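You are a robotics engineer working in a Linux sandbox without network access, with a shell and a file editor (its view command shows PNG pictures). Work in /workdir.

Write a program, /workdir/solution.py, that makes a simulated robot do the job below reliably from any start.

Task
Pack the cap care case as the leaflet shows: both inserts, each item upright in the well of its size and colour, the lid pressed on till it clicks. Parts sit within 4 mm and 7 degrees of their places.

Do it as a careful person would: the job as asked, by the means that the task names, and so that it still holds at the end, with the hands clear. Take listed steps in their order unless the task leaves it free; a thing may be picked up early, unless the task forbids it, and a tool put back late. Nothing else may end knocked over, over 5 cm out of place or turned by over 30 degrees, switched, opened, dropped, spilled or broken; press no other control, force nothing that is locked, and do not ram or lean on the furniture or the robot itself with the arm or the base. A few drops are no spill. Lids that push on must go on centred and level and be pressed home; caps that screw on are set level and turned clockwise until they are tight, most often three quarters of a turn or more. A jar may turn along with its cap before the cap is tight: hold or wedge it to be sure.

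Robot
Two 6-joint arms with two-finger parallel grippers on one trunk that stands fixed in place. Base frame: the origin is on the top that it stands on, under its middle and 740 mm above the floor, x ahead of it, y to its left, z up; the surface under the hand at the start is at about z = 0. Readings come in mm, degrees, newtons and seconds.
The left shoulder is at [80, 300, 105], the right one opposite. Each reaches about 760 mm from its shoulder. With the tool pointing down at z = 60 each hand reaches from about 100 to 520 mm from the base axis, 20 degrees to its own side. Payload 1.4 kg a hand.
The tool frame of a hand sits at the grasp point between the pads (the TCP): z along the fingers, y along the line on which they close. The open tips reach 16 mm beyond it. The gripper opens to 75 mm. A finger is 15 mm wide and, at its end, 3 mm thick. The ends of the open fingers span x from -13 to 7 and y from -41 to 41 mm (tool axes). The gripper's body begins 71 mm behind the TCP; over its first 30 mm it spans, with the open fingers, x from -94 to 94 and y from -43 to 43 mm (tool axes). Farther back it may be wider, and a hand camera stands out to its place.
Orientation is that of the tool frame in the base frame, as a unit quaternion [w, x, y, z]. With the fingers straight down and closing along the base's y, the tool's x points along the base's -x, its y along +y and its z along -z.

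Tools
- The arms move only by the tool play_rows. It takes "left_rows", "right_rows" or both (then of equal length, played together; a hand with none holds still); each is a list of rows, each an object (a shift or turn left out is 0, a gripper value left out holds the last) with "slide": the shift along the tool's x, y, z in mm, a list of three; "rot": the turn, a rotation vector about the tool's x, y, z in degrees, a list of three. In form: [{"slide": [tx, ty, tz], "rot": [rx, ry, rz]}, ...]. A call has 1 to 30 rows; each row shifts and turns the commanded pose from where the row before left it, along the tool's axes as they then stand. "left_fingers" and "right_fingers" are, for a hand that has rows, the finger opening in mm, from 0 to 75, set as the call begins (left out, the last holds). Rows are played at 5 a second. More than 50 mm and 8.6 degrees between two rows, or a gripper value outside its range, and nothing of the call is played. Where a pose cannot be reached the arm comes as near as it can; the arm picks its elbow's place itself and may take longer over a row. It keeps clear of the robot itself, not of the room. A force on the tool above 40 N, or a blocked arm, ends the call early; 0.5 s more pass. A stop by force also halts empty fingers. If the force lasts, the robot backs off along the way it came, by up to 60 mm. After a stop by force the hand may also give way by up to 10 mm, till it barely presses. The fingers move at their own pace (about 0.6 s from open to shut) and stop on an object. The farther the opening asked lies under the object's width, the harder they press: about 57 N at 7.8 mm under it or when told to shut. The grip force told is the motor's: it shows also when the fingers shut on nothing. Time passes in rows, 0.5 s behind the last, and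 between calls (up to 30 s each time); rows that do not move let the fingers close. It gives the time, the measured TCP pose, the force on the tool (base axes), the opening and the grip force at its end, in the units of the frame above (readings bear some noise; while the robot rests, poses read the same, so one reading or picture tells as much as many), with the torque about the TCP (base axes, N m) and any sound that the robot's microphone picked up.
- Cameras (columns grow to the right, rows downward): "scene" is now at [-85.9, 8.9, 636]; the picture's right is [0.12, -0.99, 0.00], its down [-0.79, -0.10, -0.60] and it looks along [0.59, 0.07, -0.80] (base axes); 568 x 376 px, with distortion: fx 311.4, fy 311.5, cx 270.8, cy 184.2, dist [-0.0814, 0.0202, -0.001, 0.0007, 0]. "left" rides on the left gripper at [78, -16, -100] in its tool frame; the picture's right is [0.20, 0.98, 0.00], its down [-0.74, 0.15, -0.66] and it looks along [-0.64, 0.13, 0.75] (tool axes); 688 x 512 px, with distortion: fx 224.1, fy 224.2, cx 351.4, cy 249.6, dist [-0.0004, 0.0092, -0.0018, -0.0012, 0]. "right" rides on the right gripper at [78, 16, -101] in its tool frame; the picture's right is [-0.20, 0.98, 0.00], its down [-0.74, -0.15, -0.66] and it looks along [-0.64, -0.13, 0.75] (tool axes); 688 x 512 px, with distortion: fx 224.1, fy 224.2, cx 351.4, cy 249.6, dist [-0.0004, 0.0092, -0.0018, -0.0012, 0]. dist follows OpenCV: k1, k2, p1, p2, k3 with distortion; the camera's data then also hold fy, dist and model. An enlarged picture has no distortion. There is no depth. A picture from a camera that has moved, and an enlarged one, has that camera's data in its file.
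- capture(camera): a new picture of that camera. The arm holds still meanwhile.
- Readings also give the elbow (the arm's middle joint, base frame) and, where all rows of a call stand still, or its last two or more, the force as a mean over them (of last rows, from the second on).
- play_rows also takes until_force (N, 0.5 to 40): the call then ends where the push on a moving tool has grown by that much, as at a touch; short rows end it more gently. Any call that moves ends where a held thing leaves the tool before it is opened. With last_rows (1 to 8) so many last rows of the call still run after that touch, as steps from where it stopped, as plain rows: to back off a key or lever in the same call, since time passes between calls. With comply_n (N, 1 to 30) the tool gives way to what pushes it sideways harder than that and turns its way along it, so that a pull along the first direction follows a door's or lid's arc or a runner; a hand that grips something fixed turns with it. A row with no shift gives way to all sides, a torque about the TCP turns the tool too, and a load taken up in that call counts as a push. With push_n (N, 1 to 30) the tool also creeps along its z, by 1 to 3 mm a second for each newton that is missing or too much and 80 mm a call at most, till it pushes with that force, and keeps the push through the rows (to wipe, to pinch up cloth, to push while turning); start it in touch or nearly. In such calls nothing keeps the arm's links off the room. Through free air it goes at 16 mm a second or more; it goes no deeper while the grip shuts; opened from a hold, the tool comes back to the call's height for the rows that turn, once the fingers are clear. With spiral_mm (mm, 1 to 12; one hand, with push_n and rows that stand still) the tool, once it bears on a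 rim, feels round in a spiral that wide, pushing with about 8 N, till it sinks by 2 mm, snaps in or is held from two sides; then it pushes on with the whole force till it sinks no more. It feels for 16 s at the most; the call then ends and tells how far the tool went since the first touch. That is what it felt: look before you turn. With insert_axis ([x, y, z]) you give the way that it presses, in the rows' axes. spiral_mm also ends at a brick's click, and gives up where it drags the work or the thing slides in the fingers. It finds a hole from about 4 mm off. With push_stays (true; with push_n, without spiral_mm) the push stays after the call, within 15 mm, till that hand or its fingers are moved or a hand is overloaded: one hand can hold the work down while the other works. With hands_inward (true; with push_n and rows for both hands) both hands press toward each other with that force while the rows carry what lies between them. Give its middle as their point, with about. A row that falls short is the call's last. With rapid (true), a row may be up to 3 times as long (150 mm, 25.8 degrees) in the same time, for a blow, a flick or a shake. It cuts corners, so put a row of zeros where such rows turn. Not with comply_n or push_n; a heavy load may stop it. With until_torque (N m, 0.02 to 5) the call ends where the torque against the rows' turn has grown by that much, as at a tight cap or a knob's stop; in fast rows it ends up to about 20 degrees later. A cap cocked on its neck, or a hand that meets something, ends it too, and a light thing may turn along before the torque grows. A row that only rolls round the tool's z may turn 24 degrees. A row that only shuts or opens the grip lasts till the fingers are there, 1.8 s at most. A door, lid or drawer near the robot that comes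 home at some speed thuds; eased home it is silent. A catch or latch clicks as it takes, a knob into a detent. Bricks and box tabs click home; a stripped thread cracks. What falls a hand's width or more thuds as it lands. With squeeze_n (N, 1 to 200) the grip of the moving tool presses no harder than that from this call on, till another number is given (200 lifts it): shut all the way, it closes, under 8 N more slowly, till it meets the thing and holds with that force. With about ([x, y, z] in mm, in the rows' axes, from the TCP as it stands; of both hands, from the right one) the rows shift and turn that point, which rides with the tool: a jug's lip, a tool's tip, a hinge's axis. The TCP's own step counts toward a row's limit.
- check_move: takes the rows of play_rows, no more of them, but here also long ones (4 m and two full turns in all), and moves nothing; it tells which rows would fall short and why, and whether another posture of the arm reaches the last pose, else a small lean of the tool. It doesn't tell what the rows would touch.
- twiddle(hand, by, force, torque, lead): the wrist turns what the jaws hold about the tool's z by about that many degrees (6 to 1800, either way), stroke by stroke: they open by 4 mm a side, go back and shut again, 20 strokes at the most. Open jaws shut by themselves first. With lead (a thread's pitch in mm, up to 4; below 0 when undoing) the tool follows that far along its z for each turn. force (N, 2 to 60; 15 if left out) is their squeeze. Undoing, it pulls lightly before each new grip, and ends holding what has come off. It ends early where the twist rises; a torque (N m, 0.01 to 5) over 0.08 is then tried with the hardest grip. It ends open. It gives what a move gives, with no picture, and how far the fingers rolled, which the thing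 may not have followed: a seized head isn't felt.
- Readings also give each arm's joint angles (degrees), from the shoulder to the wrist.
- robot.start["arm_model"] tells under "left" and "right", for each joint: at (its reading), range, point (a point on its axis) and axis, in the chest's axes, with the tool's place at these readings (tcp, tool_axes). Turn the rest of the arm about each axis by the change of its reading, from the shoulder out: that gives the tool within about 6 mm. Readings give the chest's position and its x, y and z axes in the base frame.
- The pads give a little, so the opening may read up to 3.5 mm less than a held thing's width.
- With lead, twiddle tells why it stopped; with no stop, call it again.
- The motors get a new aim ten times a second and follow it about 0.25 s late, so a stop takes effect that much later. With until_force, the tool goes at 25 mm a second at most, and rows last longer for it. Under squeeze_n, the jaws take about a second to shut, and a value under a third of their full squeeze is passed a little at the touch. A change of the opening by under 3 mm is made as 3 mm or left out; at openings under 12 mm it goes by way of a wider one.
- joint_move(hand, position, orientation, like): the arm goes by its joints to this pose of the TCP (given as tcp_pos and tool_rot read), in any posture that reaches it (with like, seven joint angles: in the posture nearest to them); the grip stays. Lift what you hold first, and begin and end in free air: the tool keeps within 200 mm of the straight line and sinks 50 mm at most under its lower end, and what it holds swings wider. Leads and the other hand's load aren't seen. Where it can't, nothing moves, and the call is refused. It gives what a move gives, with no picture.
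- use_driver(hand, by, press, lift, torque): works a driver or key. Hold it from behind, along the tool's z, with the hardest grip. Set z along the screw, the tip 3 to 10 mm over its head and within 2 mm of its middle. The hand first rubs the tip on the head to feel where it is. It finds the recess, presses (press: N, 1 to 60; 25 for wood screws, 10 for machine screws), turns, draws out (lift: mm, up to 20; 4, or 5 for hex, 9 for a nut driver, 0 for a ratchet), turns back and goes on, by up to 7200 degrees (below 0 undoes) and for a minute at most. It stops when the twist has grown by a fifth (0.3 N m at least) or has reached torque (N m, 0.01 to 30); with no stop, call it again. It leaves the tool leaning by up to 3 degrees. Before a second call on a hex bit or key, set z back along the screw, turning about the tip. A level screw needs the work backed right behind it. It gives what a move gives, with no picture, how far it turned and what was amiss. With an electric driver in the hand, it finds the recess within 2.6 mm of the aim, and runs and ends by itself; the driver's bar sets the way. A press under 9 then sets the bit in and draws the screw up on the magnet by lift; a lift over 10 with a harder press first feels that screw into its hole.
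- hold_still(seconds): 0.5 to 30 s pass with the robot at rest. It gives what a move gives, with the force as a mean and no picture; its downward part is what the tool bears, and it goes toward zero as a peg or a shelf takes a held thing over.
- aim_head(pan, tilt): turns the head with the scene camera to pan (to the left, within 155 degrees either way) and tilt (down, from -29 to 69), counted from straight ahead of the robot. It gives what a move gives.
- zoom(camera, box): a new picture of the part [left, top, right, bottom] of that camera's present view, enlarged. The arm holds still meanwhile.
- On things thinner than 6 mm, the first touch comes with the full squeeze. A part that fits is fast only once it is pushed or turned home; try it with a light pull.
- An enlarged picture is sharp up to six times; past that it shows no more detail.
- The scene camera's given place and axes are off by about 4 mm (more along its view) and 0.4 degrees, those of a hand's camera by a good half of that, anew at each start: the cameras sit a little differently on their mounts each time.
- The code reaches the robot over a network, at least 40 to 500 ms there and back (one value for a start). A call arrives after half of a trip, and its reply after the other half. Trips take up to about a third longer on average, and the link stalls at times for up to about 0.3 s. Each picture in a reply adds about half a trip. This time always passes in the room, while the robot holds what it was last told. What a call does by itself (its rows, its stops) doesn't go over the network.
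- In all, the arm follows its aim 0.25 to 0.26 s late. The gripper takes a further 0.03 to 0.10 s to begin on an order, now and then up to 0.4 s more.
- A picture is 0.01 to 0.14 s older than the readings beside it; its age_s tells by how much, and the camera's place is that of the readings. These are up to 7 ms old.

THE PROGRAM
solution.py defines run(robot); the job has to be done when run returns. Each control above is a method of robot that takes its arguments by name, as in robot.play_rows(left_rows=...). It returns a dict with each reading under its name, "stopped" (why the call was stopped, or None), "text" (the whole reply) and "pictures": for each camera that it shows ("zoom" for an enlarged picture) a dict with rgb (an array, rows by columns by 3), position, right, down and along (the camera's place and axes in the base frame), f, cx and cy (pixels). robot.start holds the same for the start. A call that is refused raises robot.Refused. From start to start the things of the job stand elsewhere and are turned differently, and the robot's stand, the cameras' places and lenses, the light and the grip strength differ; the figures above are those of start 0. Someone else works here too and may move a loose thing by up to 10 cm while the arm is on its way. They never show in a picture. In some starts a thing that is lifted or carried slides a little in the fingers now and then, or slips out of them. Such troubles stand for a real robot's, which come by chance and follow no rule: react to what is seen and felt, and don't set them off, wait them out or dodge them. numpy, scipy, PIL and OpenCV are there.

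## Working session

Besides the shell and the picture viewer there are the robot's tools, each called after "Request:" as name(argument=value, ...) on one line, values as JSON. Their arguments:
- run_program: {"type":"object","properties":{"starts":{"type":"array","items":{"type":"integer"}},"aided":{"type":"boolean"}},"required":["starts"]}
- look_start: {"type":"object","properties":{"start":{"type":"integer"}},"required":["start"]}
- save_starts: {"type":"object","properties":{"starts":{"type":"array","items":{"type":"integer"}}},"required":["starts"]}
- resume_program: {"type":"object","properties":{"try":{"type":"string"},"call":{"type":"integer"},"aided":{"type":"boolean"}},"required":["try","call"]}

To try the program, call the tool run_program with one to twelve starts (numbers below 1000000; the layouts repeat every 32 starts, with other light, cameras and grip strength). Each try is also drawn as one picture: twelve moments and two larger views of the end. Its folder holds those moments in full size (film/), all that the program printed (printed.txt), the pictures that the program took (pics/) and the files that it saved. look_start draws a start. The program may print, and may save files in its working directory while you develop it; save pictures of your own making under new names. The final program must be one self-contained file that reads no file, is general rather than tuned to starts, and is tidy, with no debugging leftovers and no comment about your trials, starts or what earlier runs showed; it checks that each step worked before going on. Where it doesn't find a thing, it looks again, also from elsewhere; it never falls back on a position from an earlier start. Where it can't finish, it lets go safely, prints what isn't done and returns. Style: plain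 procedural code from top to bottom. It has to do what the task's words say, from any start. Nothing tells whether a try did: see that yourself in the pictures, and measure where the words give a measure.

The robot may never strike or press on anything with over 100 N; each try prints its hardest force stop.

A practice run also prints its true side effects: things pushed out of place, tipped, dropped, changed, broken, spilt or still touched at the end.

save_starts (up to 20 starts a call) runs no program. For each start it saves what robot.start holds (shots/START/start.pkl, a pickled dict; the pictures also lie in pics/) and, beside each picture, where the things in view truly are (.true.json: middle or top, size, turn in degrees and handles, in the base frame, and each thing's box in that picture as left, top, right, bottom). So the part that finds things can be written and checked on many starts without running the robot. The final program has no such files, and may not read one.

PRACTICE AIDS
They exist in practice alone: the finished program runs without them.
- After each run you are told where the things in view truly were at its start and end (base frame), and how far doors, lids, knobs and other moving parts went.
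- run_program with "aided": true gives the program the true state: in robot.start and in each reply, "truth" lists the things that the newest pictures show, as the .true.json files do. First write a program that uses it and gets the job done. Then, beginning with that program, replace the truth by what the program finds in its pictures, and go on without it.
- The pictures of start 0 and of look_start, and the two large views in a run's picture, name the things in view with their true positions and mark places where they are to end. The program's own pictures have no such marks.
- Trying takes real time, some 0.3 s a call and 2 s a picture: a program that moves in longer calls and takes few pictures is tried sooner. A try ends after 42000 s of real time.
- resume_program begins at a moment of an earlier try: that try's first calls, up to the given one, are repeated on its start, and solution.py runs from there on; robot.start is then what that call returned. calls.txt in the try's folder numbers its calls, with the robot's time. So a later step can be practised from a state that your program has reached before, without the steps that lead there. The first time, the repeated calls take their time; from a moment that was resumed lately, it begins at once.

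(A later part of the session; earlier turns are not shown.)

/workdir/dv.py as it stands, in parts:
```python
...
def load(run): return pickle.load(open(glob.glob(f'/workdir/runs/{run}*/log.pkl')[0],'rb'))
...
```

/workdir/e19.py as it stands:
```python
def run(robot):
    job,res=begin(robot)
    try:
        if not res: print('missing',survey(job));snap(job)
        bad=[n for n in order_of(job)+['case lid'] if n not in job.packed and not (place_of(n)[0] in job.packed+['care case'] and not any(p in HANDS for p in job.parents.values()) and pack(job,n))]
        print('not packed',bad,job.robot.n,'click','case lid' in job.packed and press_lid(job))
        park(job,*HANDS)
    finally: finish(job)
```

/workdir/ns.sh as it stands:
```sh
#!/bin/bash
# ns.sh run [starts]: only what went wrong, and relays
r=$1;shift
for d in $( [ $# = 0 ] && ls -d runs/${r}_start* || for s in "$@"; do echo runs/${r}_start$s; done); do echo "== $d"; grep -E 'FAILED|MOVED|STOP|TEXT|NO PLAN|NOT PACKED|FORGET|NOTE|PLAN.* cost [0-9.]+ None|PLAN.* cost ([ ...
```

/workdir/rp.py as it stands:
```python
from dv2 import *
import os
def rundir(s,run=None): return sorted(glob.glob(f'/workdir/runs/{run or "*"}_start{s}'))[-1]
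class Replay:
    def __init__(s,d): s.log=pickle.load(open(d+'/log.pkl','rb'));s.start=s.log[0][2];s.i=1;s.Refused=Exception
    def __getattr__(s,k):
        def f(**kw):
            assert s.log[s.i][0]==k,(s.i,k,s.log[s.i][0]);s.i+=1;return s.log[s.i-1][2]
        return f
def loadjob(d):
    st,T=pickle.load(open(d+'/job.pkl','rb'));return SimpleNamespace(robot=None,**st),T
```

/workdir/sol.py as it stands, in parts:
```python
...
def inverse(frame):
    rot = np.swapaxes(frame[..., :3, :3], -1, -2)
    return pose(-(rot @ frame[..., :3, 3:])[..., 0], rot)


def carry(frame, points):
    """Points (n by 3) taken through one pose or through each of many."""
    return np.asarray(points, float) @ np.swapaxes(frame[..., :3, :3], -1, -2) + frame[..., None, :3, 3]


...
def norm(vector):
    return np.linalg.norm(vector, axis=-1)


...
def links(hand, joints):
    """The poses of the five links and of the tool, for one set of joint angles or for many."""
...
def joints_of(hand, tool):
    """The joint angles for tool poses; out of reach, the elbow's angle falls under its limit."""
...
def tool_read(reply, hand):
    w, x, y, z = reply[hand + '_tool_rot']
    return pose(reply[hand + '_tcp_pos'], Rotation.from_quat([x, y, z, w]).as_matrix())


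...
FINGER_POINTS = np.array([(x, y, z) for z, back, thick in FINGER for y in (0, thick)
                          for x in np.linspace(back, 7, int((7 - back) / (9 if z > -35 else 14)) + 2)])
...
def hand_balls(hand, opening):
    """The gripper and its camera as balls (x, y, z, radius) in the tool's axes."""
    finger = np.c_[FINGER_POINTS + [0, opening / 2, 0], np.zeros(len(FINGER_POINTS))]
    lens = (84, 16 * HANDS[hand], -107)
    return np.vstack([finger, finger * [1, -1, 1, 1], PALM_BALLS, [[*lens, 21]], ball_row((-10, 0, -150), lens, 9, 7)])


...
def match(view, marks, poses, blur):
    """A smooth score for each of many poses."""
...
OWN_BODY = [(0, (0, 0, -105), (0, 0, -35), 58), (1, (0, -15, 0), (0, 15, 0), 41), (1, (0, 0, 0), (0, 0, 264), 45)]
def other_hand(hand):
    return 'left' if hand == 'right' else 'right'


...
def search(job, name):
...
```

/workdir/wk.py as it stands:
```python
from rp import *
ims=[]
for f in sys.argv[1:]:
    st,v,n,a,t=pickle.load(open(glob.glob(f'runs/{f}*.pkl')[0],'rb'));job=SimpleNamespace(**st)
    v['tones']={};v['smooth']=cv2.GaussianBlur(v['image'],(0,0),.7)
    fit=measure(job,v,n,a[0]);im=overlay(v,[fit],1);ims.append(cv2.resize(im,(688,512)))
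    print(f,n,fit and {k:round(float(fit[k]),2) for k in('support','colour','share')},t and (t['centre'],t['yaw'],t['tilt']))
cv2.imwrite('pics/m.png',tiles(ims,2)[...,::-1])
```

View /workdir/runs/035_start82/film.png

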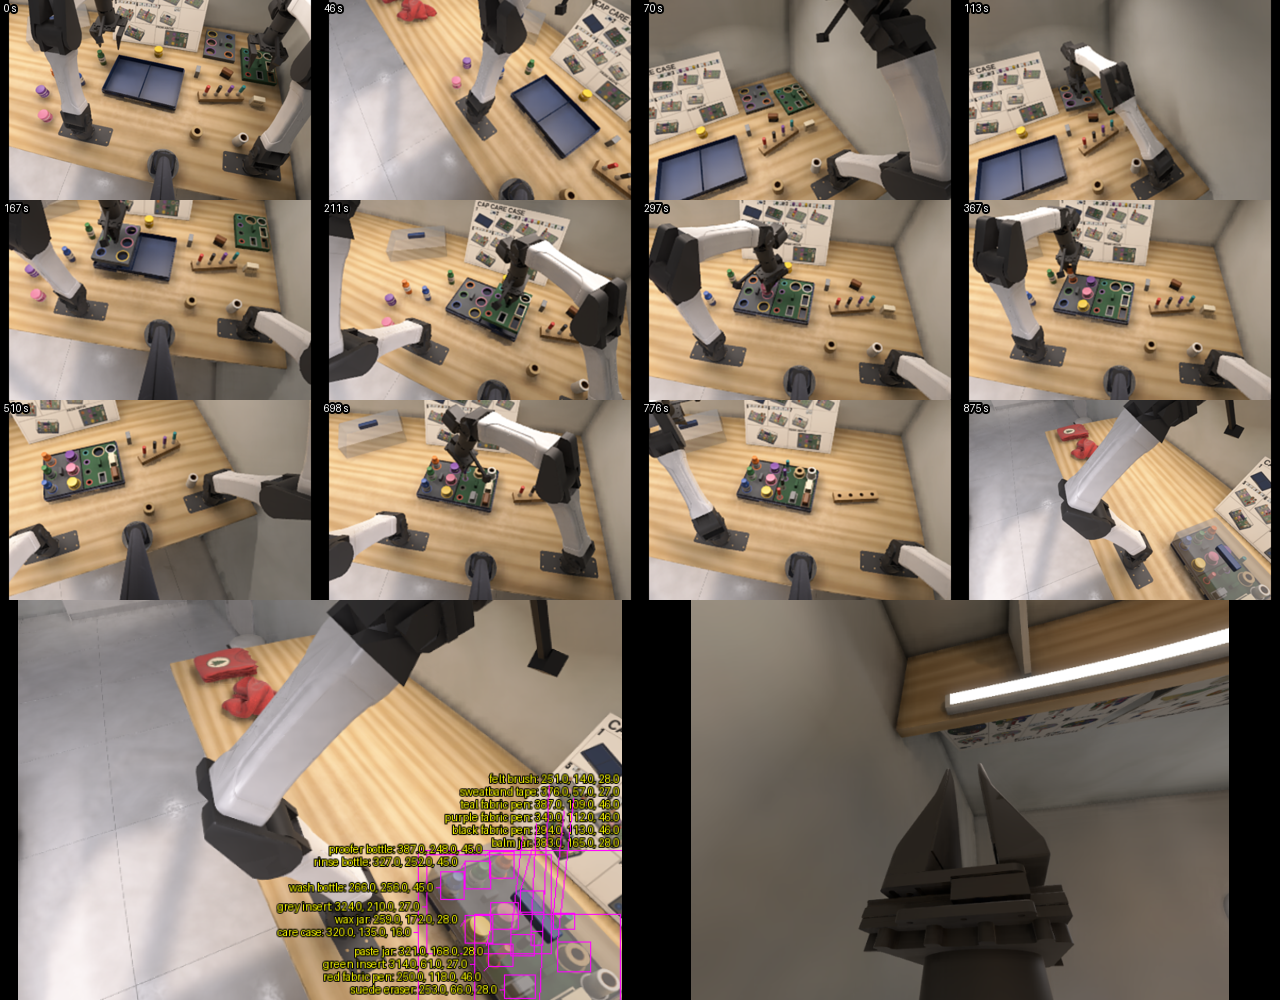

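```bash
cd /workdir
sed -n '/^def run/,$p' runs/020_start*/solution.py | head -40; ls -d runs/020*; python3 - <<'E'
import pickle,re
from sol import *
np.set_printoptions(precision=0,suppress=True,linewidth=170)
log=pickle.load(open('/workdir/runs/035_start71/log.pkl','rb'))
last=None
for i,(k,kw,r) in enumerate(log):
    m=re.search(r'(\w+) hand out of reach.*would meet (the [\w\' ]+);',r.get('text',''))
    if m:
        h=m[1];t=tool_read(r,h)
        if last is None or norm(last-t[:3,3])>3: print(i,h,m[2],t[:3,3],joints_of(h,t),r[h+'_opening'],np.array(r[other_hand(h)+'_joint angles']))
        last=t[:3,3]
E
```

```text
def run(robot):
    job,res=begin(robot);out=[]
    try:
        rnd=np.random.default_rng(0)
        for hand in HANDS:
            j0=joints_of(hand,pose(arm_base(hand)*[1,1,0]+[300,0,150],grip_turn(0,10)))
            print(travel(job,hand,j0,fingers=50))
            n=0
            while n<110:
                r=rnd.uniform(40,170);az=rnd.uniform(-100,100);yaw=az+rnd.uniform(-120,120);tilt=rnd.uniform(-45,45)
                t=pose(arm_base(hand)*[1,1,0]+[r*np.cos(np.radians(az)),r*np.sin(np.radians(az)),rnd.uniform(40,130)],grip_turn(yaw,tilt))
                j=joints_of(hand,t)
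                if slack(j)<3 or workable(hand,j)<-30: continue
                n+=1
                mid=j0.copy();mid[[0,4,5]]=j[[0,4,5]]
                js=np.vstack([np.linspace(j0,mid,7),np.linspace(mid,j,25)[1:]]);T=tool_of(hand,js);T[0]=job.aims[hand]
                rows=[dict(slide=s[:3].tolist(),rot=s[3:].tolist()) for s in step_of(inverse(T[:-1])@T[1:])]
                rep=robot.check_move(**{hand+'_rows':rows});out.append((hand,js[1:],rep['text']))
                if n<4 and hand=='left': print(list(rep.keys()),rep['text'][:600])
    finally: pickle.dump(out,open('chk.pkl','wb'))
runs/020_start32
264 right the robot's body [   0. -230.   89.] [111. -21. 133.  79.  85.  23.] 56.4 [ -1. -35.   0.  79.  20.  89.   0.]
270 right the robot's body [  -0. -232.   78.] [112. -21. 136.  77.  86.  23.] 56.4 [ -1. -35.   0.  79.  20.  89.   0.]
278 left the other arm [ -14. -239.  100.] [101.  37.  68.  37. 107.  21.] 56.3 [  3. -35.   0.  79.  21.  94.  -1.]
290 right the robot's body [   3. -237.   78.] [117.  -9. 132.  80.  85.  11.] 56.4 [ -1. -35.   0.  80.  20.  89.   0.]
295 right the robot's body [   3. -237.   91.] [117. -10. 130.  83.  85.  11.] 56.4 [ -1. -35.   0.  80.  20.  89.   0.]
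298 left the other arm [  13. -214.  169.] [ 99.  27.  68.  44. 108.  22.] 56.3 [  0. -35.   0.  79.  21.  91.  -0.]
301 right the robot's body [   3. -227.   96.] [110. -21. 132.  81.  86.  22.] 56.4 [ -0. -35.   0.  79.  21.  90.  -0.]
311 left the other arm [ -10. -245.   90.] [99. 31. 84. 18. 99.  7.] 56.3 [  7. -35.   0.  79.  20.  98.  -3.]
317 left the other arm [ -11. -243.  114.] [99. 33. 73. 31. 99. 10.] 56.3 [  7. -35.   0.  79.  20.  98.  -3.]
323 right the robot's body [   3. -236.   78.] [117.  -9. 132.  80.  86.  12.] 56.4 [  1. -35.   0.  80.  20.  91.  -1.]
328 right the robot's body [   4. -236.   92.] [117. -10. 130.  83.  86.  11.] 56.4 [  1. -35.   0.  80.  20.  91.  -1.]
332 right the robot's body [   2. -235.   79.] [116.  -1. 130.  82.  85.  10.] 56.4 [  1. -35.   0.  80.  20.  91.  -1.]
337 right the robot's body [   2. -235.   92.] [116.  -3. 128.  85.  85.  10.] 56.4 [  1. -35.   0.  80.  20.  91.  -1.]
338 right the robot's body [   3. -232.   93.] [115.  -2. 127.  85.  85.  10.] 36.4 [  1. -35.   0.  80.  20.  91.  -1.]
```

```bash
cd /workdir && cat > h13.py <<'E'
import re
from rp import *
np.set_printoptions(precision=0,suppress=True,linewidth=170)
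def parts(h,j,op):
    fr=links(h,j);B=hand_balls(h,op);nf=2*len(FINGER_POINTS);out=[]
    for link,low,high,radius in OWN_BODY:
        local=carry(inverse(fr[link])@fr[-1],B[:,:3]);g=norm(local-np.clip(local,low,high))-np.minimum(B[:,3],9)-radius
        out+=[g[:nf].min(),g[nf:-8].min(),g[-8:].min()]
    return np.array(out)
log=pickle.load(open('/workdir/runs/035_start71/log.pkl','rb'))
for i in (264,270,290,295,301,332,337,338):
    r=log[i][2];print(i,parts('right',joints_of('right',tool_read(r,'right')),r['right_opening']))
D=pickle.load(open('runs/020_start32/chk.pkl','rb'));print(D[3][2][:500])
rows=[]
for h,js,t in D:
    m=re.search(r'row (\d+): the arm would meet',t)
    if m: k=int(m[1])-1;p=parts(h,js[k],50);q=parts(h,js[k-1],50);rows.append(np.r_[p.argmin(),p.min(),q.min(),js[k]])
rows=np.array(rows);print(len(rows),len(D));print(rows[np.argsort(-rows[:,1])][:14]);print(np.percentile(rows[:,1],[5,50,95]))
E
python3 h13.py
```

```text
264 [ 8. 72. 96.  8. 49. 71.  4. 39. 36.]
270 [ 6. 63. 86.  8. 41. 62.  4. 34. 33.]
290 [ 6. 74. 89. 13. 54. 64. 10. 46. 13.]
295 [  6.  83. 101.   8.  61.  76.   5.  49.  16.]
301 [  9.  77. 100.   8.  54.  76.   4.  43.  35.]
332 [ 6. 81. 99. 15. 63. 73. 11. 52. 14.]
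337 [  7.  89. 111.   8.  69.  85.   4.  54.  16.]
338 [ 11.  91. 112.  12.  71.  87.   8.  56.  17.]
every row is in reach
95 220
[[   6.  197.  185.  101.    7.   91.   72.  126.   87.]
 [   6.  184.  165.  102.    7.   91.   72.  105.  -67.]
 [   6.  184.  174.   93.    7.   91.   72.   79.  -69.]
 [   6.  183.  169.   99.    7.   91.   72.   87.  -66.]
 [   8.  152.  140.  121.    7.   91.   72.  121.  -49.]
 [   6.  148.  154.   93.   -3.  106.   73.  113.  112.]
 [   8.  140.  130.  103.    7.   91.   72.  115.  -42.]
 [   8.  110.  109.  102.    7.   91.   72.  102.  -17.]
 [   8.  108.  107.  114.    7.   91.   72.   99.  -12.]
 [   0.   37.   45.   54.   17.  123.   80.   78.   13.]
 [   0.   34.   41. -116.   16.  122.   83.   79.   11.]
 [   6.   28.   37.  -39.   -3.  136.   70.  109.  -35.]
 [   0.   24.   35. -134.  -10.  133.   76.   79.   19.]
 [   6.   21.   30.   22.   -6.  136.   74.   72.   31.]]
[ -9.  -3. 149.]
```

```bash
cd /workdir && sed -n '/^\[29[0-9]\]/,/^\[332\]/p' runs/035_start67/notes.txt | grep -v 'green insert [01]' | sed -E 's/\.0([],) ])/\1/g; s/ +/ /g' | cut -c1-150 | head -60; ls runs/035_start*/weak* | sed 's/runs.035_start//' | tr '\n' ' '
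```

```text
[291] check right suede eraser 0.76/1 [-0. 0.1 0. -0. 0. -0.6] cam 1.1
[292] glide err [-0.9 0.1 0.2 0.1 -0.1 0.1]
[293] glide err [-2.4 2. -0.6 -0.4 -0.3 0.2]
[294] check right suede eraser 0.73/1 [ 0. 0.1 0. -0. 0. -0.2] cam 1.2
[295] glide err [ 2.1 0.2 -0.5 -0.3 -0.2 0.1]
[297] glide err [ 1.5 -0.3 4.2 0.1 0.5 -0.1]
[298] check right suede eraser 0.59/0.6 0.60/0.6 0.51/0.6 [ 0.5 -0. -0.3 -1. 0.5 -2.8] cam 0.1
[298] take 16.2 ([242, -608, 40], -171, 1) [ 1.3 -0.1 -0.3 -0.8 1.1 -2.6]
[298] doubt 1.6
[300] check right suede eraser 0.48/0.6 0.54/0.6 0.55/0.7 [-0.2 -0.8 -2. -1.1 0.4 0.9] cam 0.0
[301] glide to 25 [-2.2 -0.6 35.8 -1.2 0.5 0.7] -> [ 1. -0. 25.9 0.1 0.1 0.5] [3.2, 0.9, 1]
[302] check right suede eraser 0.58/0.6 0.60/0.6 0.52/0.7 [ 0.8 -0.9 -1. -0.4 -0.8 0.5] cam 0.0
[303] glide to 25 [ 1. -1. 25.2 -0.4 -0.7 0.9] -> [ 1. -1.2 24.6 -0.3 -0.1 -0.2] [0.2, 0, -0.1]
[304] check right suede eraser 0.57/0.6 0.59/0.6 0.60/0.6 [ 0.2 -0.3 -0.4 -0. -0.3 0.4] cam 0.0
[305] glide to 25 [ 0.7 -1.9 24.4 -0.2 -0.5 0. ] -> [ 0.5 1.4 25. 0.1 -0.2 0.1] [-0.6, -0.4, 0.7]
[306] check right suede eraser 0.54/0.6 0.58/0.7 0.58/0.6 [ 1.2 6.1 5. 2.7 -0.6 -0.9] cam 0.0
[307] glide to 25 [ 1.7 7.3 30. 2.8 -0.8 -0.8] -> [ 0.1 0.9 24.1 0.3 0. -0.1] [0.8, 0, 1.6]
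[308] check right suede eraser 0.41/0.7 0.51/0.8 0.54/0.5 [ 1.8 6.2 3.5 5.1 -1.3 -1. ] cam 0.0
[308] PUT FAILED ([270, -245, 50], -89, 2) [ 256.8 -243.3 34.1]
[308] PLAN suede eraser right held tilt 13 lean -2 w 17 cost 0.9 None [ 250. -640. -0.] 1s ([270, -245, 50], -89, 2) [ 256.8 -243.3 34.1]
[308] doubt 1.6
[310] check right suede eraser 0.47/0.8 0.56/0.7 0.42/0.5 [-4.1 -4.1 -1.7 -3.9 5.8 1.5] cam 0.0
[312] CHECK FAILED scene suede eraser - - - [0. 0. 0. 0. 0. 0.] cam 0.0
[312] PUT FAILED ([256, -647, 38], -147, 7) [ 249.3 -644.4 20.3]
[312] PLAN suede eraser right held tilt 9 lean 4 w 17 cost 0 None [ 70. -600. -0.] 1s ([256, -647, 38], -147, 7) [ 249.3 -644.4 20.3]
[312] doubt 2.8
[314] check right suede eraser 0.50/0.9 0.60/0.8 0.65/0.6 [ 0.3 -10.5 -9.5 -2.7 -3. 0.5] cam 0.0
[316] CHECK FAILED scene suede eraser - - - [0. 0. 0. 0. 0. 0.] cam 0.0
[316] PUT FAILED ([72, -608, 41], -179, 4) [ 70.2 -612.1 13.8]
[316] PLAN suede eraser right held tilt 7 lean 1 w 17 cost 0 green insert [ 0.3 -61.1 -0. ] 0s ([72, -608, 41], -179, 4) [ 70.2 -612.1 13.8]
[316] doubt 1.6
[318] check right suede eraser 0.54/0.6 0.61/0.6 0.53/0.7 [ 0.8 2.7 4.4 1.3 -0.5 -0.7] cam 0.0
[319] glide to 25 [ 2.2 1.3 38.2 1.1 -0.5 -0.6] -> [-1.1 1.2 23.4 0.4 0.1 -0.3] [0.2, 0.5, 0.1]
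[320] check right suede eraser 0.55/0.6 0.56/0.6 0.58/0.6 [-0.1 -0.1 -0.1 0. 0. -0.3] cam 0.0
[321] glide to 25 [-1.3 1.1 23.6 0.5 -0. -0.6] -> [ 0.9 -0.7 26.2 -0. -0.1 -0. ] [1.2, 0.7, 0.4]
[322] check right suede eraser 0.55/0.6 0.60/0.6 0.45/0.5 [ 0.8 -1.2 -0.6 -2.4 -0.5 1.1] cam 0.0
[323] glide to 25 [ 1. -2.3 25.6 -2.5 -0.7 0.9] -> [ 0.2 1.3 24.8 -0.2 0.1 0.5] [1.1, -0.9, -0.6]
[324] check right suede eraser 0.57/0.6 0.62/0.6 0.61/0.9 [ 1.2 5.2 3.3 4.8 -0.7 -0.8] cam 0.0
[324] PUT FAILED ([263, -244, 55], -89, 1) [ 257.1 -243.4 34.3]
[324] PLAN suede eraser right held tilt 10 lean -1 w 17 cost 0.1 green insert [ 0.3 -61.1 -0. ] 0s ([263, -244, 55], -89, 1) [ 257.1 -243.4 34.3]
[324] doubt 0.3
[326] check right suede eraser 0.50/0.6 0.57/0.6 0.48/0.7 [-2.3 -4. -2.5 -0.6 1.4 0.3] cam 0.0
[327] glide to 25 [-2.8 -3.3 29.7 -0.2 1.2 0.1] -> [-0.7 -0.7 25.6 -0.1 0.3 0.2] [1.6, 0.7, 0]
[328] check right suede eraser 0.56/0.6 0.57/0.6 0.49/0.5 [-0.1 -0.4 -0.3 -0.2 0.2 0.3] cam 0.0
[329] glide to 25 [-0.4 -1.3 25.4 -0.3 0.5 0.6] -> [-1.6 0.7 24.7 -0.2 0.1 -0.1] [0.3, 0.5, 0.5]
[330] check right suede eraser 0.56/0.6 0.58/0.7 0.55/0.6 [-0. -0.1 -0.1 -0. 0.1 0.1] cam 0.0
[331] glide to 25 [-1.3 0.2 24.8 -0.2 0.1 -0. ] -> [ 0.5 -0.4 25. -0.1 -0. -0.1] [0.2, 0.2, 0.8]
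[332] check right suede eraser 0.57/0.6 0.59/0.6 0.52/0.8 [ 0.8 -0.8 -0.8 -0.4 -0.5 0.1] cam 0.0
65/weak246_stai.pkl 65/weak251_stai.pkl 65/weak319_sued.pkl 67/weak110_balm.pkl 67/weak118_balm.pkl 67/weak258_felt.pkl 67/weak300_sued.pkl 67/weak302_sued.pkl 67/weak304_sued.pkl 67/weak306_sued.pkl 67/weak308_sued.pkl 67/weak310_sued.pkl 67/weak312_sued.pkl 67/weak316_sued.pkl 67/weak320_sued.pkl 67/weak326_sued.pkl 67/weak328_sued.pkl 67/weak330_sued.pkl 67/weak332_sued.pkl 67/weak336_sued.pkl 67/weak338_sued.pkl 67/weak342_sued.pkl 67/weak344_sued.pkl 71/weak106_balm.pkl 71/weak108_balm.pkl 71/weak110_balm.pkl 71/weak194_wash.pkl 82/weak171_balm.pkl 82/weak325_swea.pkl 82/weak341_swea.pkl 82/weak345_swea.pkl 82/weak351_swea.pkl 82/weak363_sued.pkl 82/weak367_sued.pkl 82/weak369_sued.pkl 82/weak371_sued.pkl 82/weak373_sued.pkl 82/weak375_sued.pkl 82/weak377_sued.pkl 82/weak379_sued.pkl 82/weak386_sued.pkl 82/weak388_sued.pkl 82/weak390_sued.pkl 82/weak392_sued.pkl 82/weak394_sued.pkl 
```

```bash
cd /workdir && python3 wk.py 035_start67/weak302 035_start67/weak304 035_start82/weak369 035_start65/weak251 035_start82/weak345 035_start67/weak118 && python3 -c "
import cv2;im=cv2.imread('pics/m.png');cv2.imwrite('pics/m.png',im)"
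```

```text
035_start67/weak302 suede eraser {'support': 0.81, 'colour': 0.22, 'share': 0.61} ([266.0, -243.0, 55.0], -88.0, 1)
035_start67/weak304 suede eraser {'support': 0.79, 'colour': 0.23, 'share': 0.61} ([267.0, -243.0, 54.0], -89.0, 1)
035_start82/weak369 suede eraser {'support': 0.8, 'colour': 0.21, 'share': 0.63} ([252.0, 67.0, 66.0], 87.0, 1)
035_start65/weak251 stain soap {'support': 0.62, 'colour': 0.36, 'share': 0.77} ([183.0, -219.0, 22.0], -153.0, 0)
035_start82/weak345 sweatband tape {'support': 0.87, 'colour': 0.14, 'share': 0.86} ([377.0, 59.0, 51.0], 14.0, 1)
035_start67/weak118 balm jar {'support': 0.87, 'colour': 0.15, 'share': 0.88} ([387.0, -136.0, 53.0], -112.0, 0)
```

View /workdir/pics/m.png

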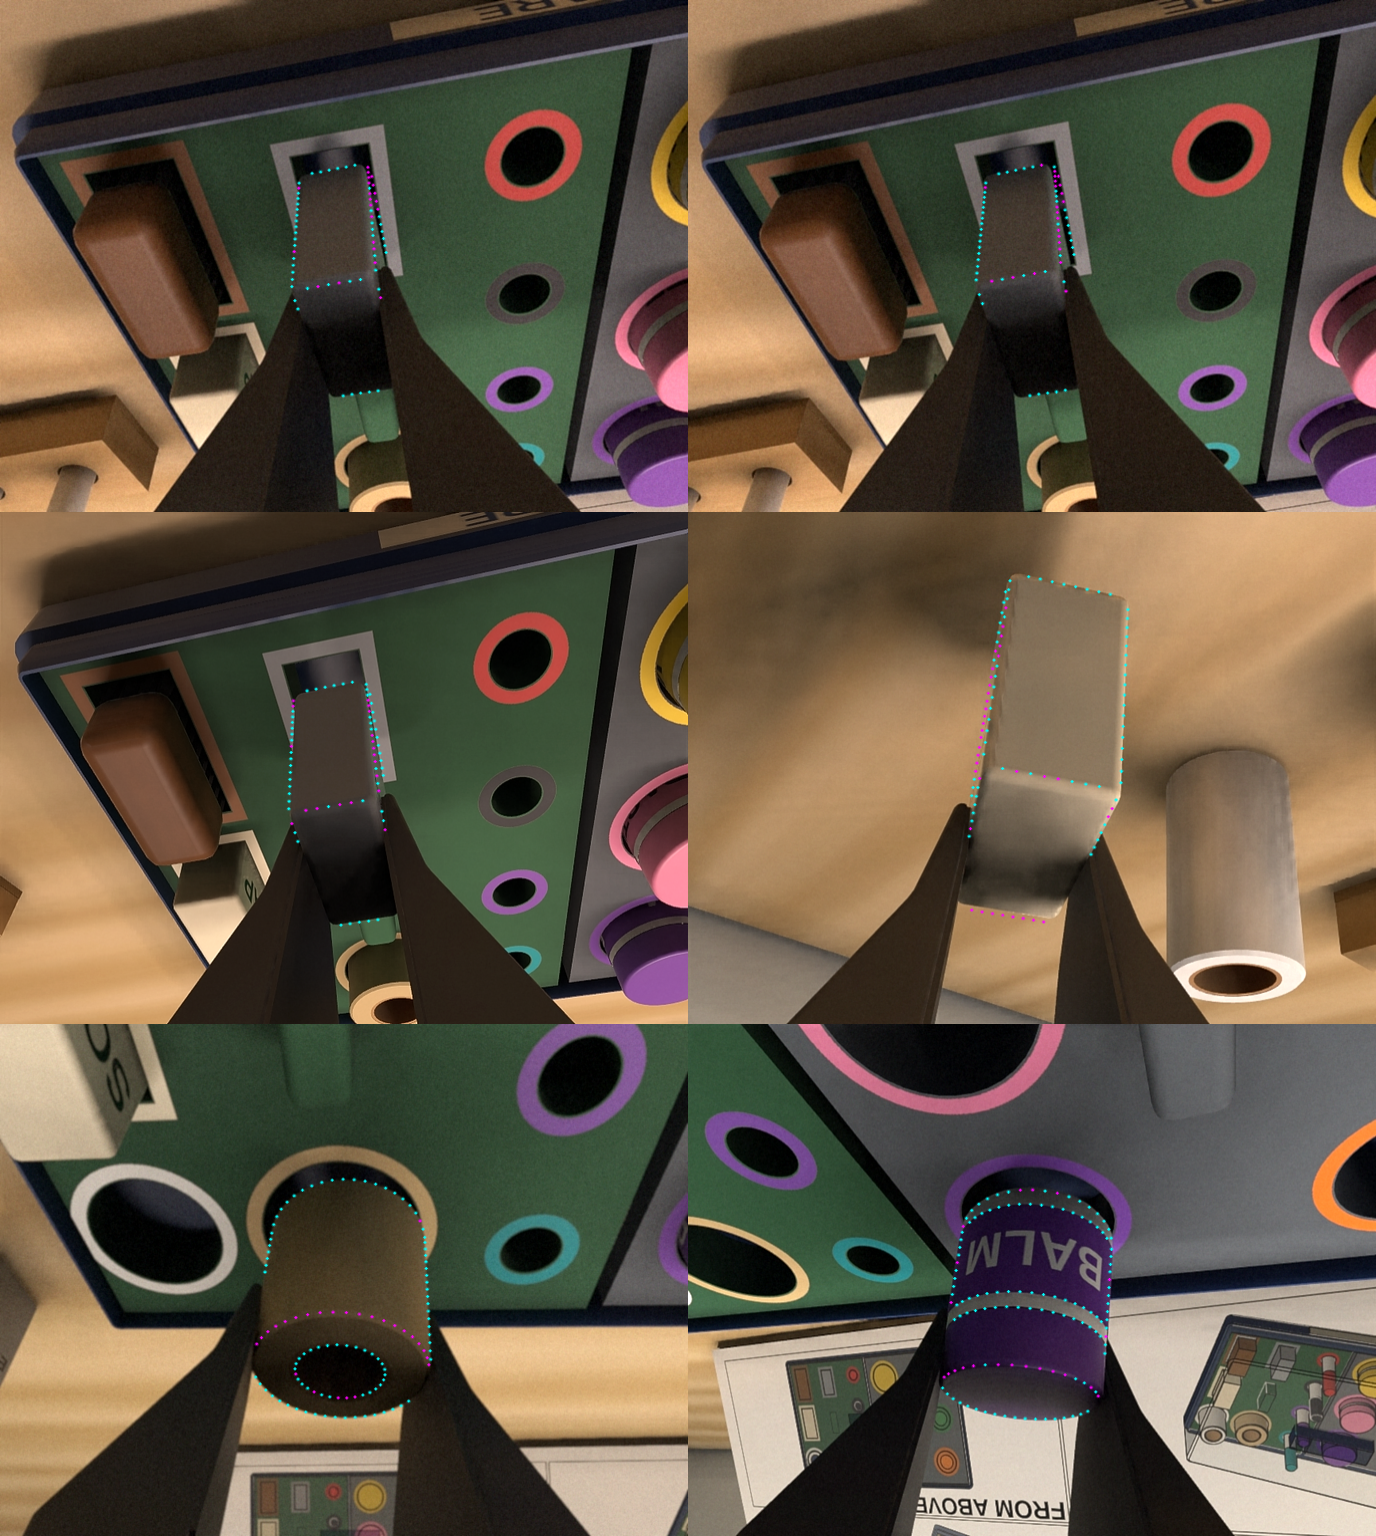

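```bash
cd /workdir && cat > big.py <<'E'
import re,sys,glob,numpy as np
for d in sorted(glob.glob(f'runs/{sys.argv[1]}_start*')):
    print('==',d);n=0
    for l in open(d+'/notes.txt'):
        m=re.match(r'\[(\d+)\]\s+check (\w+) (.*?) ((?:[\d.]+/[\d.]+ ?|- )+)\[(.*?)\]',l)
        if m:
            v=np.array(m[5].split(),float);n+=1
            if (np.linalg.norm(v[:3])>2.5 or np.linalg.norm(v[3:5])>3) and 'eraser' not in m[3]: print(m[1],m[2][0],m[3][:8],m[4],v.round().astype(int))
    print(n,'checks')
E
python3 big.py 035; for s in 82 65 67; do grep -E 'PACKED|glide to 25|glide to 31|glide to 18' runs/035_start$s/notes.txt | awk '/PACKED/{printf "%s:%d ",substr($3,1,5),n;n=0;next}{n++}END{print ""}'; done
```

```text
== runs/035_start65
43 r grey ins 0.42/0.9 0.83/0.9  [-2  2  3  0  6 -1]
251 l stain so 0.52/0.8 0.50/0.8 0.56/0.8  [ 2 -3 -3 -4 -2  1]
272 l felt bru 0.73/0.6  [1 3 1 0 0 0]
239 checks
== runs/035_start67
256 r felt bru 0.57/0.5 0.62/0.5 0.55/0.6  [2 1 1 1 0 0]
244 checks
== runs/035_start71
106 l balm jar 0.41/0.9 0.57/0.9 0.57/0.9  [-1 -1 -3 -1  1  0]
126 l paste ja 0.37/0.9 0.71/0.9  [ 0  0 -5  0  0  0]
250 l felt bru 0.46/0.5 0.61/0.5 0.62/0.6  [ 0 -1 -5 -1  0  1]
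139 checks
== runs/035_start82
64 r grey ins 0.23/0.8 0.83/0.8  [ 2 -1  6  0 -6  0]
68 s grey ins 0.83/0.7  [-3  1  0  0  0  0]
81 r grey ins 0.83/0.7  [-1 -3  0  0  0  0]
410 l lint ref 0.81/0.7  [-1 -2  0  0  0  0]
520 l case lid 0.29/0.5 0.78/0.5  [ -1 -22  -1 -15   0   1]
541 l case lid 0.74/0.5  [0 3 0 0 0 0]
267 checks
grey:5 green:5 balm:4 paste:5 wax:3 proof:4 rinse:2 wash:2 stain:1 felt:2 sweat:6 suede:10 lint:2 teal:2 purpl:2 black:4 red:5 case:1 
grey:8 green:3 balm:2 paste:2 wax:1 proof:1 rinse:5 wash:3 stain:2 felt:4 sweat:3 suede:3 lint:3 teal:2 purpl:3 black:5 red:3 case:3 
grey:2 green:3 balm:2 paste:3 wax:2 proof:2 rinse:2 wash:2 stain:2 felt:2 sweat:3 suede:16 lint:4 teal:2 purpl:2 black:1 red:3 case:2 
```

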